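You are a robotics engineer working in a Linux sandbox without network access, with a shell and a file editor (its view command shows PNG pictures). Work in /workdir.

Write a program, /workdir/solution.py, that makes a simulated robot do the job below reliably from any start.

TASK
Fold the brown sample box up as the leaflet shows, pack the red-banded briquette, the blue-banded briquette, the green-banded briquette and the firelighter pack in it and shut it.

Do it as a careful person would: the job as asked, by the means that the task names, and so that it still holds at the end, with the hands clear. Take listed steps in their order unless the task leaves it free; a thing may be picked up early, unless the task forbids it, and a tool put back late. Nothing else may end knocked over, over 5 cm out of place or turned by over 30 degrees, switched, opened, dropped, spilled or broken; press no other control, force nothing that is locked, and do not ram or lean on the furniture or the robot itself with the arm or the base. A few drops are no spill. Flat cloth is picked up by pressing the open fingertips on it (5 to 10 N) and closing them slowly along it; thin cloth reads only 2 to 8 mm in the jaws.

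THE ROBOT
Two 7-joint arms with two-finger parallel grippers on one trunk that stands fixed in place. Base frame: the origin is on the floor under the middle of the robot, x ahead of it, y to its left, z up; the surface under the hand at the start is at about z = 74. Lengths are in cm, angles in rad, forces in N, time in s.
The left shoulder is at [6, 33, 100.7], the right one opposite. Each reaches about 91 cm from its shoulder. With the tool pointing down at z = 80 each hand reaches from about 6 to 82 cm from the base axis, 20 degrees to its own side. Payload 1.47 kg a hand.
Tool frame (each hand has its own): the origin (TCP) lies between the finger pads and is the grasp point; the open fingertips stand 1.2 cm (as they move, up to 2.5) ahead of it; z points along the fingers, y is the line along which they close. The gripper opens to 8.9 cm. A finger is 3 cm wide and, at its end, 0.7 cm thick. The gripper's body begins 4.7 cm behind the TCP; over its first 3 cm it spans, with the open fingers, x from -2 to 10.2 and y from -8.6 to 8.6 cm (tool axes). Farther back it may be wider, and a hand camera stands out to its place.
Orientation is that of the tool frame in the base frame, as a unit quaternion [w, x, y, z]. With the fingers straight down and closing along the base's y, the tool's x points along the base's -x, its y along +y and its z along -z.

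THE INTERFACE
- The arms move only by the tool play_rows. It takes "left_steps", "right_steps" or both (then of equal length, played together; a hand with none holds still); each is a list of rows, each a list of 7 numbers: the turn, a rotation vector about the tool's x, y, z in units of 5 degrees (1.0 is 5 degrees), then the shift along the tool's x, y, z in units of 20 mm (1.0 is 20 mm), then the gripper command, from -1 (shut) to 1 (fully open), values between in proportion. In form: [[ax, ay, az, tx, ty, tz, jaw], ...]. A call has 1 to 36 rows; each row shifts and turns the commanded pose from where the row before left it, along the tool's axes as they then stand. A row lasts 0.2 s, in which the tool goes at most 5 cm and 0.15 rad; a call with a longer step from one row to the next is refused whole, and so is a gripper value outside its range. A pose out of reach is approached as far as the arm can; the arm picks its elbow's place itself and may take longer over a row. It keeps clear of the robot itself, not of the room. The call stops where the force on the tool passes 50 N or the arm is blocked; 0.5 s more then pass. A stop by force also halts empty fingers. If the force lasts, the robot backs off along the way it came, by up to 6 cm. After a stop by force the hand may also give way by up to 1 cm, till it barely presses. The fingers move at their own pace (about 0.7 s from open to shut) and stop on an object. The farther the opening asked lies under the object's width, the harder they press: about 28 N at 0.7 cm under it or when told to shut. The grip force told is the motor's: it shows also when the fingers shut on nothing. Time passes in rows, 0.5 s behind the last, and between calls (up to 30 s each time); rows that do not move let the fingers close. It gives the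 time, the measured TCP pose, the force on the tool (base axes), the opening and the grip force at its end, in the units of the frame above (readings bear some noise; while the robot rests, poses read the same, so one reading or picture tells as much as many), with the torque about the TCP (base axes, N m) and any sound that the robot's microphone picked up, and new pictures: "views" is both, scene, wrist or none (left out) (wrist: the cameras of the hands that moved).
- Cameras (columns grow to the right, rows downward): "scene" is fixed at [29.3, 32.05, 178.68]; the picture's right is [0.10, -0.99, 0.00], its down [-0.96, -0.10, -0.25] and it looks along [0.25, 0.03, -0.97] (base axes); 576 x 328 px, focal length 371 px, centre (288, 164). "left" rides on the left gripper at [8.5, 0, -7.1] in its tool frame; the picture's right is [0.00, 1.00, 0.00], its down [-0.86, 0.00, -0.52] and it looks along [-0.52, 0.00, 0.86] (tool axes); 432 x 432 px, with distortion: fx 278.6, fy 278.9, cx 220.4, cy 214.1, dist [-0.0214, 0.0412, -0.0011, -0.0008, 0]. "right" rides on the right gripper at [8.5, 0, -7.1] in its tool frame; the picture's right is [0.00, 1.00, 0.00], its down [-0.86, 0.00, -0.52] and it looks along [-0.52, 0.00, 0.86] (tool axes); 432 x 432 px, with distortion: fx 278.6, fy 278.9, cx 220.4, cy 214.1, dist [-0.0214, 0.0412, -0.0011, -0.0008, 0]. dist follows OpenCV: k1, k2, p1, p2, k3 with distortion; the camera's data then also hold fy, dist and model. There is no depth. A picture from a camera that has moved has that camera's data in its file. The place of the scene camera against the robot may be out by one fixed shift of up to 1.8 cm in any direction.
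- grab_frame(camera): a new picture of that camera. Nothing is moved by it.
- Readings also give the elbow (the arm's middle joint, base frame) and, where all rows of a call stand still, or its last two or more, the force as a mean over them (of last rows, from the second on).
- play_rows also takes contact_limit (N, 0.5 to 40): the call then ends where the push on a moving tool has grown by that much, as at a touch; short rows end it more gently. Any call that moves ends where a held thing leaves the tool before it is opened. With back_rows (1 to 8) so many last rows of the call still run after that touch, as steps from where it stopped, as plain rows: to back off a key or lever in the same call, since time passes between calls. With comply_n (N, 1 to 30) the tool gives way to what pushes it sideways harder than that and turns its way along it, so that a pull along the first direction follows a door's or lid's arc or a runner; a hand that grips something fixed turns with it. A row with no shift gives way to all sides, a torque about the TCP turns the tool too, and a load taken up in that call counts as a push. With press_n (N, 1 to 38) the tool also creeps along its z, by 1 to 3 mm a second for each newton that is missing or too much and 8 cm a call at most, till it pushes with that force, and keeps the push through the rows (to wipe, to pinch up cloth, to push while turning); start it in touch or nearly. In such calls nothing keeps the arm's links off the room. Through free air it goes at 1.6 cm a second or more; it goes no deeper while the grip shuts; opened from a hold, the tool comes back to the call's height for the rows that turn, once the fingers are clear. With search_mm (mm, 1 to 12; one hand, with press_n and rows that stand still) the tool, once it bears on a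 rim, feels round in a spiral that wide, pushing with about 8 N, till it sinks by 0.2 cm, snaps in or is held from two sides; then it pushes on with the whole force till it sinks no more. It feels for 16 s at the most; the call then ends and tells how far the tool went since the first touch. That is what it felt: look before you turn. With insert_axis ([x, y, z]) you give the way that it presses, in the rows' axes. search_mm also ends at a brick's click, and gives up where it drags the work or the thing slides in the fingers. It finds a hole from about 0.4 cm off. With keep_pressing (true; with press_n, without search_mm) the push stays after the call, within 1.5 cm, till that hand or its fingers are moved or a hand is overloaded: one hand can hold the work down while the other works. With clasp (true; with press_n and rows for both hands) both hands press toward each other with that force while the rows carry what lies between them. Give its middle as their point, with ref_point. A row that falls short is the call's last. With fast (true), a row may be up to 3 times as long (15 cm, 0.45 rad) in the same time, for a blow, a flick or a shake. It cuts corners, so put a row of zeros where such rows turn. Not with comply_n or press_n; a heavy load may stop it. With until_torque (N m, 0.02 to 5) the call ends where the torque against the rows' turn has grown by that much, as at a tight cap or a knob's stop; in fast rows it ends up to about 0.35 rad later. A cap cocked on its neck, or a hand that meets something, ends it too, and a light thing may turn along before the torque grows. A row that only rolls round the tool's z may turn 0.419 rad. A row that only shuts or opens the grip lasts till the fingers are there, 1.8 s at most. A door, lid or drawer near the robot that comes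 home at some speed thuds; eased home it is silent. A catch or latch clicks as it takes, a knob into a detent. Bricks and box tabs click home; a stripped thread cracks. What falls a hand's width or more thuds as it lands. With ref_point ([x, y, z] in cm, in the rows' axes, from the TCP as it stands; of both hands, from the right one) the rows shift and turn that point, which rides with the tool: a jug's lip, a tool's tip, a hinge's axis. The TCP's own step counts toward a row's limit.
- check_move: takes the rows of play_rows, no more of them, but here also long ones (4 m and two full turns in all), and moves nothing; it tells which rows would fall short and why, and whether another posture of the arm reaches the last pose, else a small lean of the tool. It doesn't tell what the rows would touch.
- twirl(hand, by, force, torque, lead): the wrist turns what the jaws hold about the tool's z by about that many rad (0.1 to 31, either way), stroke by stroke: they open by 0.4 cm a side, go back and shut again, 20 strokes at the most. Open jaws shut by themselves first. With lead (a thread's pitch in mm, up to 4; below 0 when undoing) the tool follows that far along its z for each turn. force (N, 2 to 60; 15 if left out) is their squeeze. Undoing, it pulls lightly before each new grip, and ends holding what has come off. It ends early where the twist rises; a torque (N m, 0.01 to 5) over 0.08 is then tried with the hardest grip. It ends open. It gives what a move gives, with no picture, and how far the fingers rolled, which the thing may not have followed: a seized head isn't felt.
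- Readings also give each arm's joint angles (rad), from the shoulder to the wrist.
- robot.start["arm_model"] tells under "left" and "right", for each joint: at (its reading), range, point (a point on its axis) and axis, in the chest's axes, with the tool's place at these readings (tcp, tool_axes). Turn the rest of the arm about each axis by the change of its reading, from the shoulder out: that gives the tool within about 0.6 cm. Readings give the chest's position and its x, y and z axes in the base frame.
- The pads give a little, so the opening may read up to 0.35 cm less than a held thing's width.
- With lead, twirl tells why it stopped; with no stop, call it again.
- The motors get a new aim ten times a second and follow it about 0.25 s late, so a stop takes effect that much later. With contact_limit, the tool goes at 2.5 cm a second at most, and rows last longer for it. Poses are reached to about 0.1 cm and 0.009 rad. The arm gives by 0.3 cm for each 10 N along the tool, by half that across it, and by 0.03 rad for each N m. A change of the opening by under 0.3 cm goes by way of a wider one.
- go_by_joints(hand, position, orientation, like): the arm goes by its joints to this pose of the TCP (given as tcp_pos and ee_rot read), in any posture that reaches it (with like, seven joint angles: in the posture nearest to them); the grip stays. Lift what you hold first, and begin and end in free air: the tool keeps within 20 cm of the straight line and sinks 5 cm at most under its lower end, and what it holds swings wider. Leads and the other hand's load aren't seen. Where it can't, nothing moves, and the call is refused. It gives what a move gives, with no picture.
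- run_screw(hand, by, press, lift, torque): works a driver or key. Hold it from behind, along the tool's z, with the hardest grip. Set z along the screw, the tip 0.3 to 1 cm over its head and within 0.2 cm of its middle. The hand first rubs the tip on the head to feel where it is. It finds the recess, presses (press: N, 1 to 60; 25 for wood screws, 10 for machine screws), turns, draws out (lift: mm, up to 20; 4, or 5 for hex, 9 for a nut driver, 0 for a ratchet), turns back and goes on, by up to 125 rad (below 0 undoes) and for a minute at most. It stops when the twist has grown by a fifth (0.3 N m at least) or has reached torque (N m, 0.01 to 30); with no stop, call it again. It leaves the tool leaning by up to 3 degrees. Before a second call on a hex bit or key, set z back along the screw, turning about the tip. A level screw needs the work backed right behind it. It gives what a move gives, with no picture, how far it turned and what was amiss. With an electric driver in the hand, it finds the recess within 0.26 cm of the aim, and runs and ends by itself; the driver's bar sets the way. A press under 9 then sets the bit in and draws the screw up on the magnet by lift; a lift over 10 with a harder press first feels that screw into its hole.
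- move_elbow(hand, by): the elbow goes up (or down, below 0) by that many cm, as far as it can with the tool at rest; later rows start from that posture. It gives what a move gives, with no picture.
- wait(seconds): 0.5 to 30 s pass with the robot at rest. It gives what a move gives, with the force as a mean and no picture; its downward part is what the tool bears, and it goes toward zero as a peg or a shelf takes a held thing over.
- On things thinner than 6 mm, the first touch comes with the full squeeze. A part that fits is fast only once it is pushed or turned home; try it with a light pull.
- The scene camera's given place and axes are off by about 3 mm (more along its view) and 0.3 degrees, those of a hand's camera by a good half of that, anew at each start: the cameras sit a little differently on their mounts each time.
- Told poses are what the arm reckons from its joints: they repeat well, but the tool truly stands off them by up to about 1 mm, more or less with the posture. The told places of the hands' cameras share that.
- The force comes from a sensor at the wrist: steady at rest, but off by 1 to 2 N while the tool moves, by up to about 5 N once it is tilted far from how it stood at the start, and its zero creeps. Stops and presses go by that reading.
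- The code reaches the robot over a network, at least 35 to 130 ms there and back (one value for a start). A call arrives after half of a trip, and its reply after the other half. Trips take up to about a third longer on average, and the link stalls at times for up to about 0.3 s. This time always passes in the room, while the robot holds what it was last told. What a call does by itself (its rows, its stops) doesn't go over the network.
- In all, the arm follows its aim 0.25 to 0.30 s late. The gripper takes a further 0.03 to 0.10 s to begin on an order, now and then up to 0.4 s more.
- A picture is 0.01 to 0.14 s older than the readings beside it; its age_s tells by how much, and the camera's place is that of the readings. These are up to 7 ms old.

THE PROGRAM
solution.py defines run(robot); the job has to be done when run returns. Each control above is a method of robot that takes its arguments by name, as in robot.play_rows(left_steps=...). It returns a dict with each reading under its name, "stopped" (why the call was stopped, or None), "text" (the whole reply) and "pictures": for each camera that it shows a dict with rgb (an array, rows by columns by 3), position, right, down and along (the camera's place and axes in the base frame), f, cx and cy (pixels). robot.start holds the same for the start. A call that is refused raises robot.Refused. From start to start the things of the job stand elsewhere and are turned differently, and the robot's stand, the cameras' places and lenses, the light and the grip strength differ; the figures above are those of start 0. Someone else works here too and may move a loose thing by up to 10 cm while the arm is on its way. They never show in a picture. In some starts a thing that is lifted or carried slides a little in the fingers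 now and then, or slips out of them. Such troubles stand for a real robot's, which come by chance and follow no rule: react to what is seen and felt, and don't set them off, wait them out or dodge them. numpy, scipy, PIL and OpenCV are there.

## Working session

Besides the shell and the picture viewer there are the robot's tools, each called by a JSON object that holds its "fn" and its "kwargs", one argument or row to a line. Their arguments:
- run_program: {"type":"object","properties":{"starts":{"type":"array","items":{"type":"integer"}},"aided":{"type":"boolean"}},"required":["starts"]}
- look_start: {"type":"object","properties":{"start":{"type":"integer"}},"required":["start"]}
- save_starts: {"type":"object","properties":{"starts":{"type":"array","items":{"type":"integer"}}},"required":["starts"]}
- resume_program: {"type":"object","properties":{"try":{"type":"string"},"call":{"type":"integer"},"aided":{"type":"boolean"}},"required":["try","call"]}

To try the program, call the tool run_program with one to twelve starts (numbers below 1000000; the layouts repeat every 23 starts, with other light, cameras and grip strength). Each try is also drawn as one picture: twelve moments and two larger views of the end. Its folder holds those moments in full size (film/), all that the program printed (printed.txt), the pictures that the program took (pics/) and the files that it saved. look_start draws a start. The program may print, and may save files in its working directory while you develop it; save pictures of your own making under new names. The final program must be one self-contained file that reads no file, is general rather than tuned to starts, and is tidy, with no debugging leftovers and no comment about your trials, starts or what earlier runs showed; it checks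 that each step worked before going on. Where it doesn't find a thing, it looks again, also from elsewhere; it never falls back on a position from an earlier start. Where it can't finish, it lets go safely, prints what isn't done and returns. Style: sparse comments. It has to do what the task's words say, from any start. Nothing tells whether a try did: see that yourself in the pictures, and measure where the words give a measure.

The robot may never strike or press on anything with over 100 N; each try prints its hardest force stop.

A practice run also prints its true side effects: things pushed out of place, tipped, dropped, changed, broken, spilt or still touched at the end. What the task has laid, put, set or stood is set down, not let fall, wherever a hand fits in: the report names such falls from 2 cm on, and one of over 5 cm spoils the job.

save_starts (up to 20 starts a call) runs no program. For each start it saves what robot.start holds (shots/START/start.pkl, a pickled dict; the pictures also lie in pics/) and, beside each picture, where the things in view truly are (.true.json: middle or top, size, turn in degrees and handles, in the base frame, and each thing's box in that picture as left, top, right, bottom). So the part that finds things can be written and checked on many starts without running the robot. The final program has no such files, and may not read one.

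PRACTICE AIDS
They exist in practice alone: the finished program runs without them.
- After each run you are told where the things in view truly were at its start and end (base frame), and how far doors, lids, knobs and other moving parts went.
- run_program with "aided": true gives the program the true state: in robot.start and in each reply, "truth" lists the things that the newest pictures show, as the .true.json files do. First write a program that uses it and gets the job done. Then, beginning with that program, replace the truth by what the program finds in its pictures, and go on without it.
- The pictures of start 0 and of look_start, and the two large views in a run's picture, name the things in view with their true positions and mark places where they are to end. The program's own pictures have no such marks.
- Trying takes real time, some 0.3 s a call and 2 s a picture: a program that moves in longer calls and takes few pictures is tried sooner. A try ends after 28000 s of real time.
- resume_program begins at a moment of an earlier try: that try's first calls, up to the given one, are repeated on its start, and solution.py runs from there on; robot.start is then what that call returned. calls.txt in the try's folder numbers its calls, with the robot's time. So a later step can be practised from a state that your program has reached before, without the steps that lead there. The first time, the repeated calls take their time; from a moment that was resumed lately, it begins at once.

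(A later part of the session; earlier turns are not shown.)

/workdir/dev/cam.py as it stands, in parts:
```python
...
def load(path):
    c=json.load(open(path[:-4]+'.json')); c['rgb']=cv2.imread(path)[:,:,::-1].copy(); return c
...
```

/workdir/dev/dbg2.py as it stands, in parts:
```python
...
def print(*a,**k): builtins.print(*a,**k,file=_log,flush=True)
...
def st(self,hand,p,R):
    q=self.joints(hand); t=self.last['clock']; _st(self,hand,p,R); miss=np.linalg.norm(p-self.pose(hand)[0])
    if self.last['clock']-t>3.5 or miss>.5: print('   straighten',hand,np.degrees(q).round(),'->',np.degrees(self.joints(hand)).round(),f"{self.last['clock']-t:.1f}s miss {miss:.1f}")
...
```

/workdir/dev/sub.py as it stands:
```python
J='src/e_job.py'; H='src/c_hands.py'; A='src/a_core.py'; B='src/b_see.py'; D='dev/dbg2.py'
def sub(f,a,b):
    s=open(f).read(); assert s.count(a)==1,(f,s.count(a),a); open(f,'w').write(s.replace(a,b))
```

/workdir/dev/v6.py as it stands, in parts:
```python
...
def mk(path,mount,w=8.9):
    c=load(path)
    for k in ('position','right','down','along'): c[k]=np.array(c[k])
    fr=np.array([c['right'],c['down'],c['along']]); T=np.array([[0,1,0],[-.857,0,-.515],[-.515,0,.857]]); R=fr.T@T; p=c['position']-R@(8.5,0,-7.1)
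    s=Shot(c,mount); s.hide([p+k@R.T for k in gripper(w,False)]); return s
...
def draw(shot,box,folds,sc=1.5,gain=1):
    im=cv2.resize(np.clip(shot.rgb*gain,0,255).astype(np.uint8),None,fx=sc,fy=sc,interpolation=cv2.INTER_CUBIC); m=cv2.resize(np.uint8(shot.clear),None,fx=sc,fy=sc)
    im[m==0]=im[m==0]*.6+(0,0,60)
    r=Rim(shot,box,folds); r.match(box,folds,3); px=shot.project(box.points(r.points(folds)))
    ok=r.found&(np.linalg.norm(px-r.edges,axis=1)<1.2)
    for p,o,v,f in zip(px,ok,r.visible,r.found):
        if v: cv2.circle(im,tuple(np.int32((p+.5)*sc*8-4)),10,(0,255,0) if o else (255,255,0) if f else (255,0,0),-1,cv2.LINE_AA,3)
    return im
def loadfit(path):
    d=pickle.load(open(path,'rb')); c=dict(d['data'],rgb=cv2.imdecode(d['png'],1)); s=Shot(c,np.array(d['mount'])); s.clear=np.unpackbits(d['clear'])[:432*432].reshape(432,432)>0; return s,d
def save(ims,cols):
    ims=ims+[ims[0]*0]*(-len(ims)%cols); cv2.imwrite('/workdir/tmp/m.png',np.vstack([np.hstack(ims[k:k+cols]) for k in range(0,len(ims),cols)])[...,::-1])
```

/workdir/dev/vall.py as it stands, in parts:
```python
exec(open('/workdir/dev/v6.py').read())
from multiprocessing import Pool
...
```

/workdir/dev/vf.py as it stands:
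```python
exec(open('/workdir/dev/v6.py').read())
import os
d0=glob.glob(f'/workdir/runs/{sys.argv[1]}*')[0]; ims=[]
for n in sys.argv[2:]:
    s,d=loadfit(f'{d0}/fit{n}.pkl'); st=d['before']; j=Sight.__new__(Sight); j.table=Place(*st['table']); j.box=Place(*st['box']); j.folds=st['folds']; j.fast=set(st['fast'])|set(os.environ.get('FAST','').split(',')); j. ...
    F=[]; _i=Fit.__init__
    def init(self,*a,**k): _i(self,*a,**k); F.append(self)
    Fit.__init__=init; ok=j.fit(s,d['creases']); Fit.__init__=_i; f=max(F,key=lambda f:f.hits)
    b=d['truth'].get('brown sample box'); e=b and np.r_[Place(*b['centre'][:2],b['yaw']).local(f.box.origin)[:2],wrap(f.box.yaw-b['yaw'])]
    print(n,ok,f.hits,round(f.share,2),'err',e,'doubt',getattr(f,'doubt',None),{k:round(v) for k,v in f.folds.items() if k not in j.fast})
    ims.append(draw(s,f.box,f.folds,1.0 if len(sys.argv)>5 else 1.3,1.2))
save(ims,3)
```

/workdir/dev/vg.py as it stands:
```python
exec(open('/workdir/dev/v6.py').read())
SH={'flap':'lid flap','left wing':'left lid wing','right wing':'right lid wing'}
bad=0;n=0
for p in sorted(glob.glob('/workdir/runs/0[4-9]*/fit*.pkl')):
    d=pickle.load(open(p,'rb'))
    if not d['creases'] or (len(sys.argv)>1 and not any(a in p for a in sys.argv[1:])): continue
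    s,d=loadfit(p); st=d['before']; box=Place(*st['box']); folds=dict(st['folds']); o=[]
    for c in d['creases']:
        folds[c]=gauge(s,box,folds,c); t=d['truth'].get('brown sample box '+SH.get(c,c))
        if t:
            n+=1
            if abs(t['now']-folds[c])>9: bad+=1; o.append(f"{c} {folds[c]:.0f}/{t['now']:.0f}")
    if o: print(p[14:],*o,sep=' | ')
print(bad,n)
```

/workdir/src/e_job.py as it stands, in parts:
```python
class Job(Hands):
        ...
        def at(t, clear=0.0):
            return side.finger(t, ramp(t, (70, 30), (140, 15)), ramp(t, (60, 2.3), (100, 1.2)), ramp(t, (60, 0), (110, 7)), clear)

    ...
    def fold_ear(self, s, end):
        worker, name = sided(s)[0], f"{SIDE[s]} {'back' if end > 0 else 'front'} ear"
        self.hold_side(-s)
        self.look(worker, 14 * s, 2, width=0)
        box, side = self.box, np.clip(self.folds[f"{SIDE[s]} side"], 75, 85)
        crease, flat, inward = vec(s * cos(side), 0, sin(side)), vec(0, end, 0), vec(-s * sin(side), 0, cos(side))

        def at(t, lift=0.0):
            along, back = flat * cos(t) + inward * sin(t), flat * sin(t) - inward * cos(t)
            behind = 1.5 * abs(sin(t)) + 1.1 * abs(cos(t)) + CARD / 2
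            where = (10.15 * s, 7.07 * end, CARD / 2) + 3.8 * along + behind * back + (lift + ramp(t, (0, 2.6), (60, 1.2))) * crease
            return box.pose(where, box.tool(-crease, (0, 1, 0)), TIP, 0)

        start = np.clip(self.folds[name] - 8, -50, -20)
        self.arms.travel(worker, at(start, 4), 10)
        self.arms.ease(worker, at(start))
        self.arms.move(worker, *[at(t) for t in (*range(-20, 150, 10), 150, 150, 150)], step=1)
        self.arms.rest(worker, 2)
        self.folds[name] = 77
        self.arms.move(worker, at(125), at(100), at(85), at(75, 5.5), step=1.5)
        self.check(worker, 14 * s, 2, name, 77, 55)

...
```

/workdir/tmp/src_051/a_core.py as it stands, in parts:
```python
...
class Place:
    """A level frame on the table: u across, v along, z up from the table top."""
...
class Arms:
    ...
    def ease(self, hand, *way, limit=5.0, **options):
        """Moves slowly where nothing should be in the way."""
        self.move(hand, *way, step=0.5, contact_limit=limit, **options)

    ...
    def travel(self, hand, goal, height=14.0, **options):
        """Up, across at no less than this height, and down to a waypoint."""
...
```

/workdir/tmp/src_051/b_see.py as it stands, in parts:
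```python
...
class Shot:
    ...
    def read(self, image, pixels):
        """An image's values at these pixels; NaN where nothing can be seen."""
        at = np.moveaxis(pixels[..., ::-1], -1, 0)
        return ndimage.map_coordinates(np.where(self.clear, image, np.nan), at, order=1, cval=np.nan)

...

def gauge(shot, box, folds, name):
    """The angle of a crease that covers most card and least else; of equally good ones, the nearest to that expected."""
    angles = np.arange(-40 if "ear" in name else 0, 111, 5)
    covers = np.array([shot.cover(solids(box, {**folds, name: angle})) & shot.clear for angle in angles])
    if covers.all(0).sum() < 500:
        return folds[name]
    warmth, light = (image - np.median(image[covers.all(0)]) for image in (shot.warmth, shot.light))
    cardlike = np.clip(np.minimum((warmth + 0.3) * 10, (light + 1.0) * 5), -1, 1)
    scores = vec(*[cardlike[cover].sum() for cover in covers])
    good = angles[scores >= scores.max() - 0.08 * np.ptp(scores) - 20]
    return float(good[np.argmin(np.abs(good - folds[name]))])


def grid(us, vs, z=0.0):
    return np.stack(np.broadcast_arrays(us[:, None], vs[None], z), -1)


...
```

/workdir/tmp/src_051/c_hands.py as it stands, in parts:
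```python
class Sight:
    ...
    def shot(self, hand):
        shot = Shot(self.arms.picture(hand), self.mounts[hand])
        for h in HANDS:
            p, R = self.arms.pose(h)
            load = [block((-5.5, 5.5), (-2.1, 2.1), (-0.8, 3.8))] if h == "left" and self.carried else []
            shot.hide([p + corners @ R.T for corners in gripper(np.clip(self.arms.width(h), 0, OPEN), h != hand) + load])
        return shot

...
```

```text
truly, at the start (base frame, cm): brown sample box middle [46.7, 10.0, 74.1], turned -107.0 degrees; red-banded briquette middle [56.3, 31.4, 75.7], turned -27.0 degrees; brown sample box inside top [46.8, 9.9, 74.3], turned -107.0 degrees; blue-banded briquette middle [41.8, 36.3, 75.7], turned -54.0 degrees; green-banded briquette middle [49.8, 49.1, 75.7], turned -176.0 degrees; firelighter pack middle [63.6, 44.3, 75.3], turned 97.0 degrees; brown sample box right back ear middle [52.4, -4.9, 74.1], turned to 0.0 degrees (shut 90.0, open 0.0); brown sample box right side middle [43.0, -2.1, 74.1], turned to 0.0 degrees (shut 90.0, open 0.0); brown sample box back wall middle [56.1, 7.1, 74.1], turned to -0.0 degrees (shut 90.0, open 0.0); brown sample box right lid wing middle [62.0, -6.7, 74.1], turned to 0.0 degrees (shut 90.0, open 0.0); brown sample box right front ear middle [33.4, 0.8, 74.1], turned to -0.0 degrees (shut 90.0, open 0.0); brown sample box lid middle [65.1, 4.4, 74.1], turned to 0.0 degrees (shut 90.0, open 0.0); brown sample box front wall middle [37.2, 12.8, 74.1], turned to -0.0 degrees (shut 90.0, open 0.0); brown sample box wall top middle [34.5, 13.6, 74.1], turned to -0.0 degrees (shut 90.0, open 0.0); brown sample box left back ear middle [59.7, 19.2, 74.1], turned to 0.0 degrees (shut 90.0, open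 0.0); brown sample box left side middle [50.3, 22.0, 74.1], turned to 0.0 degrees (shut 90.0, open 0.0)
truly, at the end (base frame, cm): brown sample box middle [49.7, 8.8, 74.1], turned 91.0 degrees; red-banded briquette middle [49.8, 2.2, 76.0], turned 1.0 degrees; brown sample box inside top [49.6, 8.8, 74.3], turned 91.0 degrees; blue-banded briquette middle [49.5, 5.6, 76.0], turned 1.0 degrees; green-banded briquette middle [49.3, 9.1, 76.1], turned -180.0 degrees; firelighter pack middle [49.1, 14.6, 75.6], turned 1.0 degrees; folded green t-shirt middle [60.7, -27.0, 77.1], turned -89.0 degrees; brown sample box left lid wing middle [49.5, -0.9, 77.3], turned to 91.5 degrees (shut 90.0, open 0.0); brown sample box left side middle [49.8, -1.4, 76.6], turned to 89.6 degrees (shut 90.0, open 0.0); brown sample box left back ear middle [42.7, 1.3, 76.6], turned to 89.4 degrees (shut 90.0, open 0.0); folded green t-shirt middle [61.0, -26.6, 75.0], turned -91.0 degrees; brown sample box right lid wing middle [49.3, 18.4, 77.3], turned to 90.2 degrees (shut 90.0, open 0.0); brown sample box right side middle [49.7, 18.9, 76.6], turned to 89.5 degrees (shut 90.0, open 0.0); brown sample box right back ear middle [42.6, 16.1, 76.6], turned to 89.4 degrees (shut 90.0, open 0.0); brown sample box lid middle [49.0, 8.8, 79.2], turned to 91.6 degrees (shut 90.0, open 0.0); brown sample box back wall middle [42.2, 8.7, 76.6], turned to 87.3 degrees (shut 90.0, open 0.0)
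truly, parts that move: brown sample box right back ear turns from 90 (shut) to 0 (open) degrees: 0 at the start, -78.8 to 168 on the way, 89.4 at the end; brown sample box right side turns from 90 (shut) to 0 (open) degrees: 0 at the start, 0 to 161.1 on the way, 89.5 at the end; brown sample box back wall turns from 90 (shut) to 0 (open) degrees: -0 at the start, -0.1 to 87.3 on the way, 87.3 at the end; brown sample box right lid wing turns from 90 (shut) to 0 (open) degrees: 0 at the start, 0 to 166.2 on the way, 90.2 at the end; brown sample box right front ear turns from 90 (shut) to 0 (open) degrees: -0 at the start, -78.9 to 142.9 on the way, 89.6 at the end; brown sample box lid turns from 90 (shut) to 0 (open) degrees: 0 at the start, -2.2 to 92.2 on the way, 91.6 at the end; brown sample box front wall turns from 90 (shut) to 0 (open) degrees: -0 at the start, -0.3 to 90.6 on the way, 89.4 at the end; brown sample box wall top turns from 90 (shut) to 0 (open) degrees: -0 at the start, -0 to 97.2 on the way, 85.8 at the end

start 246: the program ran to its end; ended at 940 s after 536 calls; force stops 0; side effects: none; picture: runs/052_start246/film.png
truly, at the start (base frame, cm): brown sample box middle [57.8, 14.2, 74.1], turned -115.0 degrees; red-banded briquette middle [44.0, 33.5, 75.7], turned 22.0 degrees; brown sample box inside top [58.0, 14.1, 74.3], turned -115.0 degrees; blue-banded briquette middle [55.0, 48.6, 75.7], turned -6.0 degrees; green-banded briquette middle [42.3, 48.9, 75.7], turned -102.0 degrees; firelighter pack middle [64.5, 36.8, 75.3], turned -16.0 degrees; brown sample box right front ear middle [43.4, 7.0, 74.1], turned to -0.0 degrees (shut 90.0, open 0.0); brown sample box right side middle [52.4, 2.7, 74.1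], turned to 0.0 degrees (shut 90.0, open 0.0); brown sample box front wall middle [48.9, 18.4, 74.1], turned to -0.0 degrees (shut 90.0, open 0.0); brown sample box wall top middle [46.3, 19.5, 74.1], turned to -0.0 degrees (shut 90.0, open 0.0); brown sample box inner wall middle [43.9, 20.7, 74.1], turned to -0.0 degrees (shut 90.0, open 0.0); brown sample box right back ear middle [61.3, -1.4, 74.1], turned to 0.0 degrees (shut 90.0, open 0.0); brown sample box back wall middle [66.7, 10.0, 74.1], turned to -0.0 degrees (shut 90.0, open 0.0); brown sample box left front ear middle [54.1, 29.8, 74.1], turned to -0.0 degrees (shut 90.0, open 0.0); brown sample box left side middle [63.2, 25.6, 74.1], turned to 0.0 degrees (shut 90.0, open 0.0); brown sample box right lid wing middle [70.6, -4.6, 74.1], turned to 0.0 degrees (shut 90.0, open 0.0)
truly, at the end (base frame, cm): brown sample box middle [49.6, 8.9, 74.1], turned 91.0 degrees; red-banded briquette middle [50.0, 2.6, 76.0], turned 1.0 degrees; brown sample box inside top [49.5, 8.9, 74.3], turned 91.0 degrees; blue-banded briquette middle [49.6, 6.1, 76.0], turned 1.0 degrees; green-banded briquette middle [49.4, 9.6, 76.0], turned -179.0 degrees; firelighter pack middle [49.8, 15.0, 75.6], turned 1.0 degrees; folded green t-shirt middle [60.7, -27.0, 77.1], turned -89.0 degrees; brown sample box left lid wing middle [49.3, -0.8, 77.3], turned to 89.6 degrees (shut 90.0, open 0.0); brown sample box left side middle [49.7, -1.3, 76.6], turned to 89.5 degrees (shut 90.0, open 0.0); brown sample box left back ear middle [42.6, 1.4, 76.6], turned to 89.8 degrees (shut 90.0, open 0.0); folded green t-shirt middle [61.0, -26.5, 75.0], turned -91.0 degrees; brown sample box right lid wing middle [49.1, 18.6, 77.3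], turned to 90.4 degrees (shut 90.0, open 0.0); brown sample box right side middle [49.5, 19.1, 76.6], turned to 89.6 degrees (shut 90.0, open 0.0); brown sample box right back ear middle [42.5, 16.2, 76.6], turned to 89.7 degrees (shut 90.0, open 0.0); brown sample box lid middle [48.9, 8.9, 79.2], turned to 91.7 degrees (shut 90.0, open 0.0); brown sample box back wall middle [42.1, 8.8, 76.6], turned to 87.4 degrees (shut 90.0, open 0.0)
truly, parts that move: brown sample box right front ear turns from 90 (shut) to 0 (open) degrees: -0 at the start, -78.9 to 137.8 on the way, 89.6 at the end; brown sample box right side turns from 90 (shut) to 0 (open) degrees: 0 at the start, 0 to 161.2 on the way, 89.6 at the end; brown sample box front wall turns from 90 (shut) to 0 (open) degrees: -0 at the start, -0.3 to 90.6 on the way, 89.4 at the end; brown sample box wall top turns from 90 (shut) to 0 (open) degrees: -0 at the start, -0 to 97.5 on the way, 85.7 at the end; brown sample box inner wall turns from 90 (shut) to 0 (open) degrees: -0 at the start, -0 to 110.5 on the way, 93.5 at the end; brown sample box right back ear turns from 90 (shut) to 0 (open) degrees: 0 at the start, -78.9 to 169 on the way, 89.7 at the end; brown sample box back wall turns from 90 (shut) to 0 (open) degrees: -0 at the start, -0.1 to 87.4 on the way, 87.4 at the end; brown sample box left front ear turns from 90 (shut) to 0 (open) degrees: -0 at the start, -78.9 to 142.8 on the way, 89.6 at the end
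```

```bash
cd /workdir; for d in runs/052*; do echo "## $d"; awk '/===/{s=$1" "$3} /Trouble|UNSURE|SHORT|thud|GAVE|straighten/{print s": "$0}' $d/log.txt | cut -c1-165 | head -12; done
```

```text
## runs/052_start232
## runs/052_start233
2s 0: 55s   fit#1 UNSURE [23.5 18.9] -63.0 err [-0.39 -0.01 -0.02] 57 0.44  
## runs/052_start234
471s 13: Trouble: the box does not follow the hand
634s 15: Trouble: stopped in row 5 (right hand): the force on the tool changed by as much as was asked; the commanded pose now lies on the row's line, as far along a
## runs/052_start235
917s 21: Trouble: the firelighter pack is not between the fingers
## runs/052_start236
365s 7: Trouble: the right back ear stands at 2 degrees
365s 7: Trouble: the right back ear stands at 50 degrees
515s 8: Trouble: stopped in row 6 (right hand): the force on the tool changed by as much as was asked; the commanded pose now lies on the row's line, as far along as
515s 8: Trouble: stopped in row 7 (right hand): the force on the tool changed by as much as was asked; the commanded pose now lies on the row's line, as far along as
515s 8: Trouble: stopped in row 7 (right hand): the force on the tool changed by as much as was asked; the commanded pose now lies on the row's line, as far along as
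515s 8: Trouble: stopped in row 7 (right hand): the force on the tool changed by as much as was asked; the commanded pose now lies on the row's line, as far along as
651s GAVE: 651s === GAVE UP stopped in row 7 (right hand): the force on the tool changed by as much as was asked; the commanded pose now lies on the row's line, as f
## runs/052_start237
931s 21: Trouble: the firelighter pack does not lie still
## runs/052_start238
## runs/052_start240
607s 9:    SHORT the right hand fell 6.8 cm short | ort by 0.4 cm and 0.017 rad) | right joints allow a turn about the tool's z of: [2.793, -0.524] | chest position:
607s 9: Trouble: the right hand fell 6.8 cm short
607s 9:    SHORT the right hand fell 6.3 cm short | t by 0.7 cm and 0.0 rad) | right joints allow a turn about the tool's z of: [2.793, 0.0] | chest position: [-0.01
607s 9:    SHORT the right hand fell 6.7 cm short | 3.3 cm and 0.0 rad) | right joints allow a turn about the tool's z of: [2.793, -0.873] | chest position: [-0.02, 
607s 9: Trouble: the right hand fell 6.7 cm short
## runs/052_start243
## runs/052_start246
```

```bash
cd /workdir && sed -n '/=== 7 /,$p' runs/052_start236/log.txt | cut -c1-190 | head -24; python3 dev/vf.py 052_start236 $(grep -A12 '=== 7 ' runs/052_start236/log.txt | grep -o 'fit#[0-9]*' | cut -c5- | head -6) >/dev/null
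```

```text
365s === 7 the right back ear box(47.5,14.0,-90) RS=90 LS=83 RFE=-40 LFE=77 RBE=-40 LBE=82 rF[ 2 -1 13]
377s   fit#16 OK [13.5 18. ] -89.9 err [ 0.17 -0.19  0.15] 125 0.89 RS=90/89 RFE=-40/-40 RBE=-42/-40 LS=84/83 LFE=75/77 LBE=75/82 
393s   fit#17 OK [13.8 18.2] -89.4 err [-0.03 -0.14  0.64] 99 0.88 RS=89/89 RFE=-39/-40 RBE=-40/-40 LS=96/90 LFE=75/77 LBE=75/82 
412s   fit#18 OK [13.8 18.1] -89.4 err [ 0.04 -0.13  0.62] 78 0.8 RS=89/83 RFE=-43/-40 RBE=2/80 LS=96/90 LFE=75/77 LBE=75/81 
Trouble: the right back ear stands at 2 degrees
427s   fit#19 OK [13.8 17.7] -89.1 err [ 0.18 -0.17 -0.11] 131 0.9 RS=84/83 RFE=-38/-39 RBE=30/80 LS=90/90 LFE=75/77 LBE=75/81 
431s   fit#20 OK [13.7 17.8] -89.3 err [ 0.12 -0.22 -0.26] 129 0.85 RS=84/83 RFE=-40/-39 RBE=30/80 LS=91/90 LFE=75/77 LBE=75/81 
446s   fit#21 OK [13.9 17.8] -89.1 err [ 0.01 -0.15 -0.11] 83 0.81 RS=83/83 RFE=-39/-39 RBE=30/80 LS=96/90 LFE=75/77 LBE=75/81 
464s   fit#22 OK [14.  17.8] -89.1 err [ 0.07 -0.14 -0.1 ] 84 0.83 RS=82/82 RFE=-39/-39 RBE=50/85 LS=96/90 LFE=75/77 LBE=75/81 
Trouble: the right back ear stands at 50 degrees
478s   fit#23 OK [13.8 17.2] -88.9 err [ 0.17 -0.2   0.13] 98 0.82 RS=84/82 RFE=45/-38 RBE=50/85 LS=91/90 LFE=75/77 LBE=75/81 
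482s   fit#24 OK [13.8 17.2] -89.0 err [ 0.11 -0.21  0.05] 109 0.84 RS=83/82 RFE=45/-38 RBE=50/85 LS=91/90 LFE=75/77 LBE=75/81 
497s   fit#25 OK [14.  17.3] -89.0 err [ 0.02 -0.14  0.05] 42 0.48 RS=61/82 RFE=45/-38 RBE=50/85 LS=95/90 LFE=75/77 LBE=75/81 
515s   fit#26 OK [14.  17.3] -89.0 err [ 0.04 -0.12 -0.  ] 77 0.76 RS=82/82 RFE=45/-38 RBE=75/90 LS=96/90 LFE=75/77 LBE=75/81 
515s === 8 the right front ear box(47.9,13.5,-89) RS=82 LS=90 RFE=-38 LFE=77 RBE=90 LBE=81 lF[ 0 -3 12]
518s   fit#27 OK [14.  17.3] -89.0 err [ 0.04 -0.21 -0.02] 77 0.76 RS=82/82 RFE=45/-38 RBE=75/90 LS=96/90 LFE=75/77 LBE=75/81 
Trouble: stopped in row 6 (right hand): the force on the tool changed by as much as was asked; the commanded pose now lies on the row's line, as far along as the tool got
540s   fit#28 OK [13.9 16.7] -88.9 err [ 0.18 -0.24  0.06] 108 0.87 RS=83/82 RFE=45/-37 RBE=75/90 LS=91/90 LFE=75/77 LBE=75/81 
545s   fit#29 OK [13.8 16.8] -88.9 err [ 0.15 -0.28  0.07] 114 0.87 RS=83/82 RFE=45/-37 RBE=75/90 LS=91/90 LFE=75/77 LBE=75/81 
560s   fit#30 OK [14.1 16.8] -88.8 err [ 0.1  -0.13  0.18] 43 0.46 RS=72/82 RFE=45/-37 RBE=75/90 LS=96/90 LFE=75/77 LBE=75/81 
Trouble: stopped in row 7 (right hand): the force on the tool changed by as much as was asked; the commanded pose now lies on the row's line, as far along as the tool got
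582s   fit#31 OK [14.  16.5] -88.8 err [ 0.11 -0.2   0.15] 113 0.9 RS=83/82 RFE=75/-35 RBE=75/90 LS=91/90 LFE=75/77 LBE=75/81 
587s   fit#32 OK [14.  16.6] -88.9 err [ 0.06 -0.27  0.14] 118 0.89 RS=83/82 RFE=75/-35 RBE=75/90 LS=91/90 LFE=75/77 LBE=75/81 
601s   fit#33 OK [14.2 16.6] -88.6 err [ 0.05 -0.1   0.37] 46 0.5 RS=76/82 RFE=75/-35 RBE=75/90 LS=95/90 LFE=75/77 LBE=75/81 
```

View /workdir/tmp/m.png

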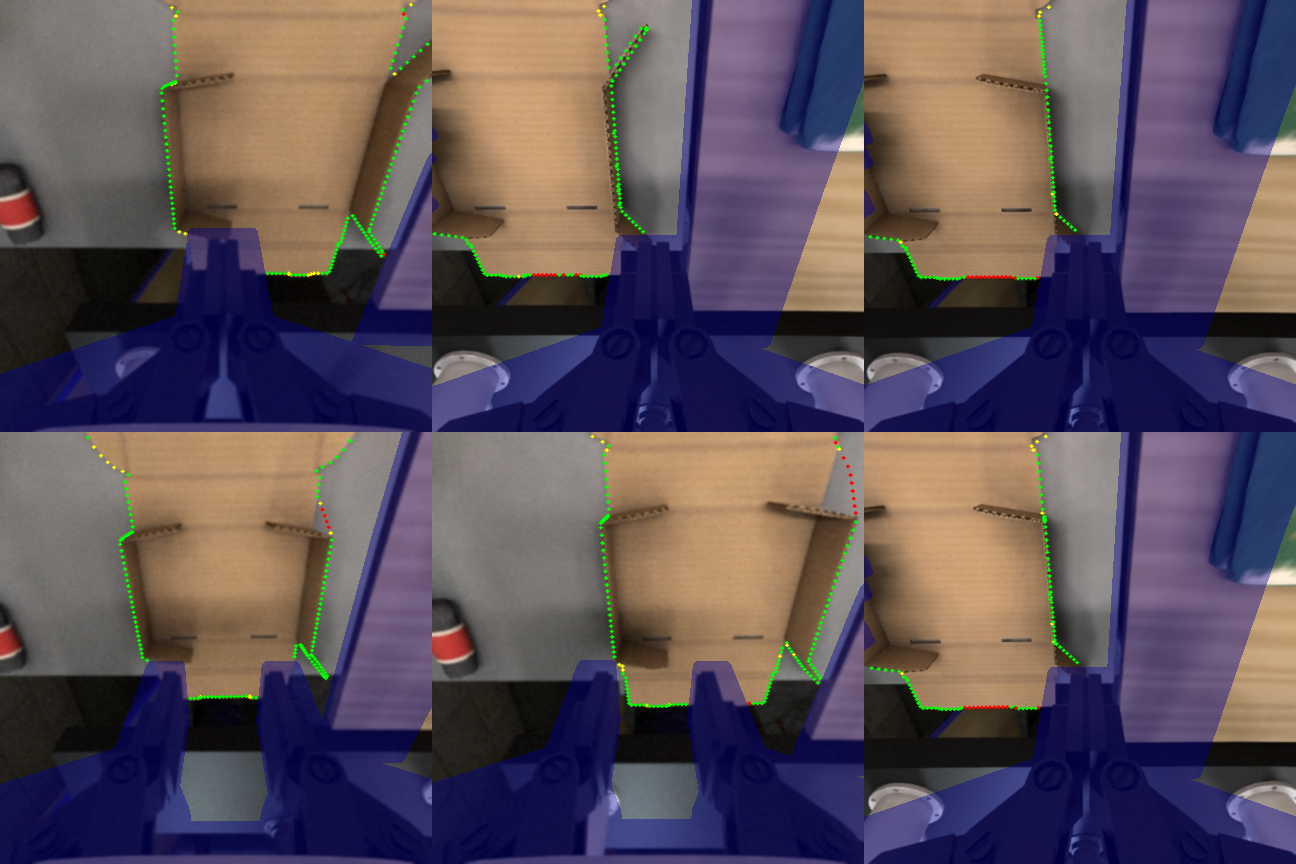

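```bash
cd /workdir && sed -i "s#runs/0\[4-9\]\*#runs/0[5-9]*#" dev/vg.py && python3 dev/vg.py | tail -1 && python3 - <<'P'
exec(open('dev/sub.py').read())
sub(B,'''    if covers.all(0).sum() < 500:
        return folds[name]
    warmth, light = (image - np.median(image[covers.all(0)]) for image in (shot.warmth, shot.light))
    cardlike = np.clip(np.minimum((warmth + 0.3) * 10, (light + 1.0) * 5), -1, 1)
''','''    card, around = covers.all(0), ndimage.binary_dilation(covers.any(0), iterations=15) & ~covers.any(0) & shot.clear
    if min(card.sum(), around.sum()) < 500:
        return folds[name]
    warm, cold = np.percentile(shot.warmth[card], 60), np.percentile(shot.warmth[around], 40)
    warmth, light = (shot.warmth - cold) / max(warm - cold, 0.1), shot.light - np.median(shot.light[card])
    cardlike = np.clip(np.minimum(warmth - 0.45, light + 1.1) * 5, -1, 1)
''')
sub(J,'''        start = np.clip(self.folds[name] - 8, -50, -20)
        self.arms.travel(worker, at(start, 4), 10)
        self.arms.ease(worker, at(start))
''','''        self.arms.travel(worker, at(-48, 4), 10)
        self.arms.ease(worker, at(-48))
''')
P
python3 dev/vg.py | cut -c1-150
```

```text
18 239
050_start24/fit44.pkl | lid 10/40
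050_start24/fit45.pkl | flap 90/73
050_start24/fit48.pkl | flap 100/87 | lid 75/92
050_start24/fit51.pkl | flap 100/85 | lid 75/94
052_start236/fit19.pkl | right front ear 45/-39 | right back ear 35/80
052_start236/fit22.pkl | right back ear 75/85
052_start236/fit23.pkl | right front ear 45/-38 | right back ear 50/85
052_start236/fit26.pkl | right back ear 75/90
052_start236/fit28.pkl | right front ear 55/-37 | right back ear 75/90
052_start236/fit31.pkl | right front ear 70/-35 | right back ear 75/90
052_start236/fit34.pkl | right front ear 75/-33 | right back ear 75/90
18 239
```

```bash
cd /workdir && cat > dev/vm.py <<'P'
exec(open('/workdir/dev/v6.py').read())
src=open('/workdir/src/b_see.py').read(); a=src.index('def gauge'); b=src.index('def grid')
exec(src[a:b].replace('def gauge','def g2').replace('return float(good[np.argmin(np.abs(good - folds[name]))])','return angles,scores,good,warm-cold'))
import collections; R=collections.defaultdict(list)
for p in sorted(glob.glob('/workdir/runs/0[5-9]*/fit*.pkl')):
    d=pickle.load(open(p,'rb'))
    if len(d['creases'])!=1 or (len(sys.argv)>1 and not any(a in p for a in sys.argv[1:])): continue
    s,d=loadfit(p); st=d['before']; c=d['creases'][0]; r=g2(s,Place(*st['box']),st['folds'],c)
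    if not isinstance(r,tuple): R[c].append((9,p[14:],'n/a',0,0)); continue
    an,sc,good,con=r; k=np.argmin(abs(an-st['folds'][c])); R[c+str(st['folds'][c])].append((round((sc.max()-sc[k])/(0.08*np.ptp(sc)+20),2),p[14:-4],f'{good.min()}..{good.max()}',int(np.ptp(sc)),round(con,2)))
for c,v in R.items(): print(c,len(v),'minptp',min(x[3] for x in v),'mincon',min(x[4] for x in v),*[f'{x[0]} {x[1]} {x[2]};' for x in sorted(v)[::-1][:2]])
P
python3 dev/vm.py
```

```text
left back ear77 13 minptp 436 mincon 0.41 0.25 052_start243/fit10 0..110; 0.11 052_start237/fit12 0..110;
left front ear77 13 minptp 151 mincon 0.41 0.54 050_start172/fit12 -10..110; 0.5 052_start235/fit12 -10..110;
right back ear77 15 minptp 493 mincon 0.42 0.75 052_start236/fit18 0..110; 0.21 052_start236/fit22 0..110;
right front ear77 12 minptp 178 mincon 0.43 0.3 052_start233/fit21 -10..110; 0.28 052_start240/fit28 -10..110;
right back ear91 12 minptp 513 mincon 0.45 0.03 050_start24/fit20 5..110; 0.01 052_start232/fit23 0..110;
left back ear91 12 minptp 494 mincon 0.44 0.35 052_start237/fit26 0..110; 0.23 050_start198/fit29 0..110;
back wall33 24 minptp 31051 mincon 0.45 0.37 052_start246/fit27 25..50; 0.34 052_start238/fit30 25..45;
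right wing90 12 minptp 2886 mincon 0.43 0.05 052_start234/fit36 80..110; 0.02 052_start232/fit31 80..110;
left wing90 12 minptp 2745 mincon 0.43 0.36 052_start235/fit31 80..110; 0.17 050_start24/fit30 80..110;
flap66 12 minptp 1597 mincon 0.44 3.0 052_start238/fit38 80..85; 1.86 050_start172/fit33 75..80;
right side85 13 minptp 7713 mincon 0.44 0.54 052_start236/fit8 85..110; 0.48 052_start238/fit7 85..110;
lid90 16 minptp 3702 mincon 0.51 6.63 050_start24/fit44 0..10; 0.02 050_start24/fit53 90..110;
left side85 13 minptp 7710 mincon 0.44 0.38 052_start243/fit7 85..110; 0.35 052_start233/fit11 85..110;
back wall0 1 minptp 19465 mincon 0.47 0.41 052_start234/fit38 0..15;
```

```bash
cd /workdir && sed -n '/=== 13 /,/=== 16 /p' runs/052_start234/log.txt | cut -c1-150 | grep -v '>>' | head -24; echo; sed -n '/=== 21 /,/=== 22 /p' runs/052_start235/log.txt | cut -c1-150 | head -8; echo;  sed -n '/=== 21 /,/=== 22 /p' runs/052_start237/log.txt | cut -c1-150 | head -12; echo; sed -n '/=== 9 /,/=== 10 /p' runs/052_start240/log.txt | cut -c1-260 | grep -v 'SHORT\|>>' | head -14
```

```text
471s === 13 the back wall box(48.0,9.7,-90) RS=89 LS=90 RFE=91 LFE=90 RBE=91 LBE=92 FW=90 WT=86 IW=93 rF[ 3 -2 15]
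480s   fit#26 OK [14.1 18.5] -90.5 err [ 0.2   0.02 -0.49] 120 0.96  
506s   fit#27 OK [20.3 18.3] 90.9 err [-0.03  0.95  0.9 ] 62 0.68  
514s   fit#28 OK [22.3 18.4] 89.5 err [ 0.04 -0.14  0.46] 67 0.67  
522s   fit#29 OK [20.2 18.6] 90.7 err [0.01 0.91 0.7 ] 61 0.69  
530s   fit#30 OK [22.1 18.4] 89.3 err [ 0.   -0.1   0.29] 66 0.66  
Trouble: the box does not follow the hand
548s   fit#31 OK [21.9 18.3] 88.9 err [-0.14 -0.01 -0.09] 117 0.98  
552s   fit#32 OK [22.  18.3] 88.8 err [-0.1  -0.05 -0.17] 119 0.98  
571s   fit#33 OK [21.7 18.6] 90.2 err [-0.01 -0.09  0.17] 61 0.66  
592s   fit#34 OK [21.7 18.6] 90.7 err [-0.04  0.08 -0.29] 64 0.96 BW=30/32 
592s === 14 the right wing box(55.7,9.6,91) RS=89 LS=90 RFE=90 LFE=90 RBE=91 LBE=92 FW=90 WT=86 IW=94 BW=32 LID=6 lF[ 1  0 14]
613s   fit#35 OK [21.7 18.4] 90.1 err [-0.28  0.15  0.14] 70 0.93  
634s   fit#36 OK [21.9 18.3] 89.6 err [-0.21  0.11 -0.42] 64 0.91 RW=89/91 
634s === 15 the left wing box(56.0,9.5,90 tilt2) RS=89 LS=90 RFE=90 LFE=90 RBE=91 LBE=92 FW=89 WT=86 IW=94 RW=91 rF[-5  3 23]
651s   fit#37 OK [22.  18.6] 90.0 err [ 0.1  -0.01  0.03] 55 0.74  
Trouble: stopped in row 5 (right hand): the force on the tool changed by as much as was asked; the commanded pose now lies on the row's line, as far a
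670s   fit#38 OK [21.9 18.4] 89.8 err [-0.16  0.25 -0.19] 106 0.83 BW=5/5 
684s   fit#39 OK [22.  18.6] 90.0 err [ 0.05 -0.01 -0.02] 55 0.73  
704s   fit#40 OK [22.4 18.8] 91.0 err [ 0.08 -0.12  0.04] 70 0.86 LW=82/91 
704s === 16 the flap box(56.3,9.7,91 tilt6) RS=89 LS=90 RFE=90 LFE=90 RBE=91 LBE=91 FW=89 WT=86 IW=94 BW=6 LW=91 RW=91 lF[ 5  4 23]

917s === 21 packing the firelighter pack box(49.3,8.2,90) RS=89 LS=89 RFE=90 LFE=90 RBE=92 LBE=93 FW=89 WT=85 IW=94 BW=33 FLAP=59 LW=90 RW=91
923s   items fir[-0.5 -0.7 12.1]
926s    MOVED firelighter pack [62.9, 47.1, 75.3] [65.1, 46.8, 75.3]
929s    MOVED firelighter pack [65.1, 46.8, 75.3] [70.0, 45.9, 75.3]
Trouble: the firelighter pack is not between the fingers
945s   fit#47 OK [15.3 17.2] 89.9 err [-0.02  0.1  -0.06] 103 0.94 BW=31/33 FLAP=59/59 
952s   items fir[-0.4  0.2 -0.6]
955s   items fir[-0.4 -0.6  9. ]

931s === 21 packing the firelighter pack box(49.5,18.5,90) RS=89 LS=89 RFE=90 LFE=90 RBE=92 LBE=92 FW=89 WT=85 IW=94 BW=33 FLAP=63 LW=90 RW=91
937s   items
942s   items fir[ 0.1 -0.1 -0.5]
945s   items
950s   items fir[ 0.1 -0.1 -0.5]
954s   items
959s   items fir[ 0.  -0.1 -0.5]
962s   items
966s   items fir[ 0.1 -0.1 -0.5]
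Trouble: the firelighter pack does not lie still
980s   fit#47 OK [15.6 17.4] 90.0 err [-0.04  0.07 -0.03] 145 0.94 BW=32/33 FLAP=65/63 
985s   items fir[ 0.3 -0.1 -0.5]

607s === 9 the front wall box(47.9,14.6,-90) RS=82 LS=90 RFE=76 LFE=76 RBE=82 LBE=80 lF[-2 -2 12]
610s   fit#29 OK [13.8 13.6] -90.6 err [ 0.11 -0.31  0.41] 70 0.85 RS=82/82 RFE=75/76 RBE=75/82 LS=97/90 LFE=75/76 LBE=75/80 
    right [25.91 16.52 84.18] [ 73.  19.   5. 118. -45.  46.  21.] goal [25.84 16.72 77.43]
   CHECK right hand would fall short: row 1 (row 1: the arm would meet the other arm; short by 6.8 cm and 0.035 rad; another posture of the arm reaches the last pose)
Trouble: the right hand fell 6.8 cm short
    right [25.57 16.57 84.81] [ 73.  19.   5. 118. -44.  47.  21.] goal [22.45 16.56 90.27]
   CHECK right hand would fall short: row 1 (row 1: the arm would meet the other arm; short by 6.3 cm and 0.0 rad; no clear posture reaches the last pose from here; it does with the tool turned by [0.0, 0.262, 0.0] rad about the base axes)
632s   fit#30 OK [13.9 13.4] -90.5 err [-0.1  -0.19 -0.49] 87 0.87 RS=83/82 RFE=75/76 RBE=75/82 LS=91/90 LFE=75/76 LBE=75/80 
636s   fit#31 OK [13.8 13.5] -90.4 err [-0.12 -0.25 -0.41] 101 0.93 RS=88/82 RFE=75/76 RBE=75/82 LS=91/90 LFE=75/76 LBE=75/80 
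650s   fit#32 OK [13.9 13.4] -90.5 err [ 0.07 -0.26 -0.47] 70 0.85 RS=82/82 RFE=75/76 RBE=75/82 LS=96/90 LFE=75/76 LBE=75/80 
    right [25.94 16.3  84.09] [ 71.  19.   7. 118. -46.  46.  21.] goal [25.9  16.41 77.43]
   CHECK right hand would fall short: row 1 (row 1: the arm would meet the other arm; short by 6.7 cm and 0.0 rad; another posture of the arm reaches the last pose)
Trouble: the right hand fell 6.7 cm short
680s   fit#33 OK [14.  13.4] -90.4 err [-0.09 -0.14 -0.35] 87 0.88 RS=84/82 RFE=75/76 RBE=75/82 LS=91/90 LFE=75/76 LBE=75/80 
```

```bash
cd /workdir && ls runs/052_start237/pics | tail -4; grep grab runs/052_start237/calls.txt | tail -2; cat > dev/vp.py <<'P'
exec(open('/workdir/dev/v6.py').read())
import re
def pic(run,t):
    d=glob.glob(f'/workdir/runs/{run}')[0]; G=[l.split() for l in open(d+'/calls.txt') if 'grab' in l]; k=int(np.argmin([abs(float(g[1])-t) for g in G]))
    P=[p for p in sorted(glob.glob(d+'/pics/*.png')) if not p.split('/')[-1].startswith('000')]; assert len(P)==len(G),(len(P),len(G))
    S=[json.loads(l) for l in open(d+'/states.txt')]; st=[s for s in S if s['clock']<=t+1][-1]
    return mk(P[k],np.array(st['mounts']['left' if 'left' in P[k] else 'right'])),st
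P
python3 - <<'P'
exec(open('/workdir/dev/vp.py').read())
ims=[]
for n in (27,28):
    s,d=loadfit(f'runs/052_start234/fit{n}.pkl'); a=d['after']; ims.append(draw(s,Place(*a['box']),a['folds'],1,1.2))
for r,t in (('052_start235',923),('052_start237',937),('052_start237',985),('052_start235',955)):
    s,st=pic(r,t); im=np.clip(s.rgb,0,255).astype(np.uint8); im[~s.clear]=im[~s.clear]*.6+(0,0,60); ims.append(im)
save(ims,3)
P
```

```text
626_left.json
626_left.png
654_right.json
654_right.png
569 1012.6 s grab_frame
596 1067.0 s grab_frame
```

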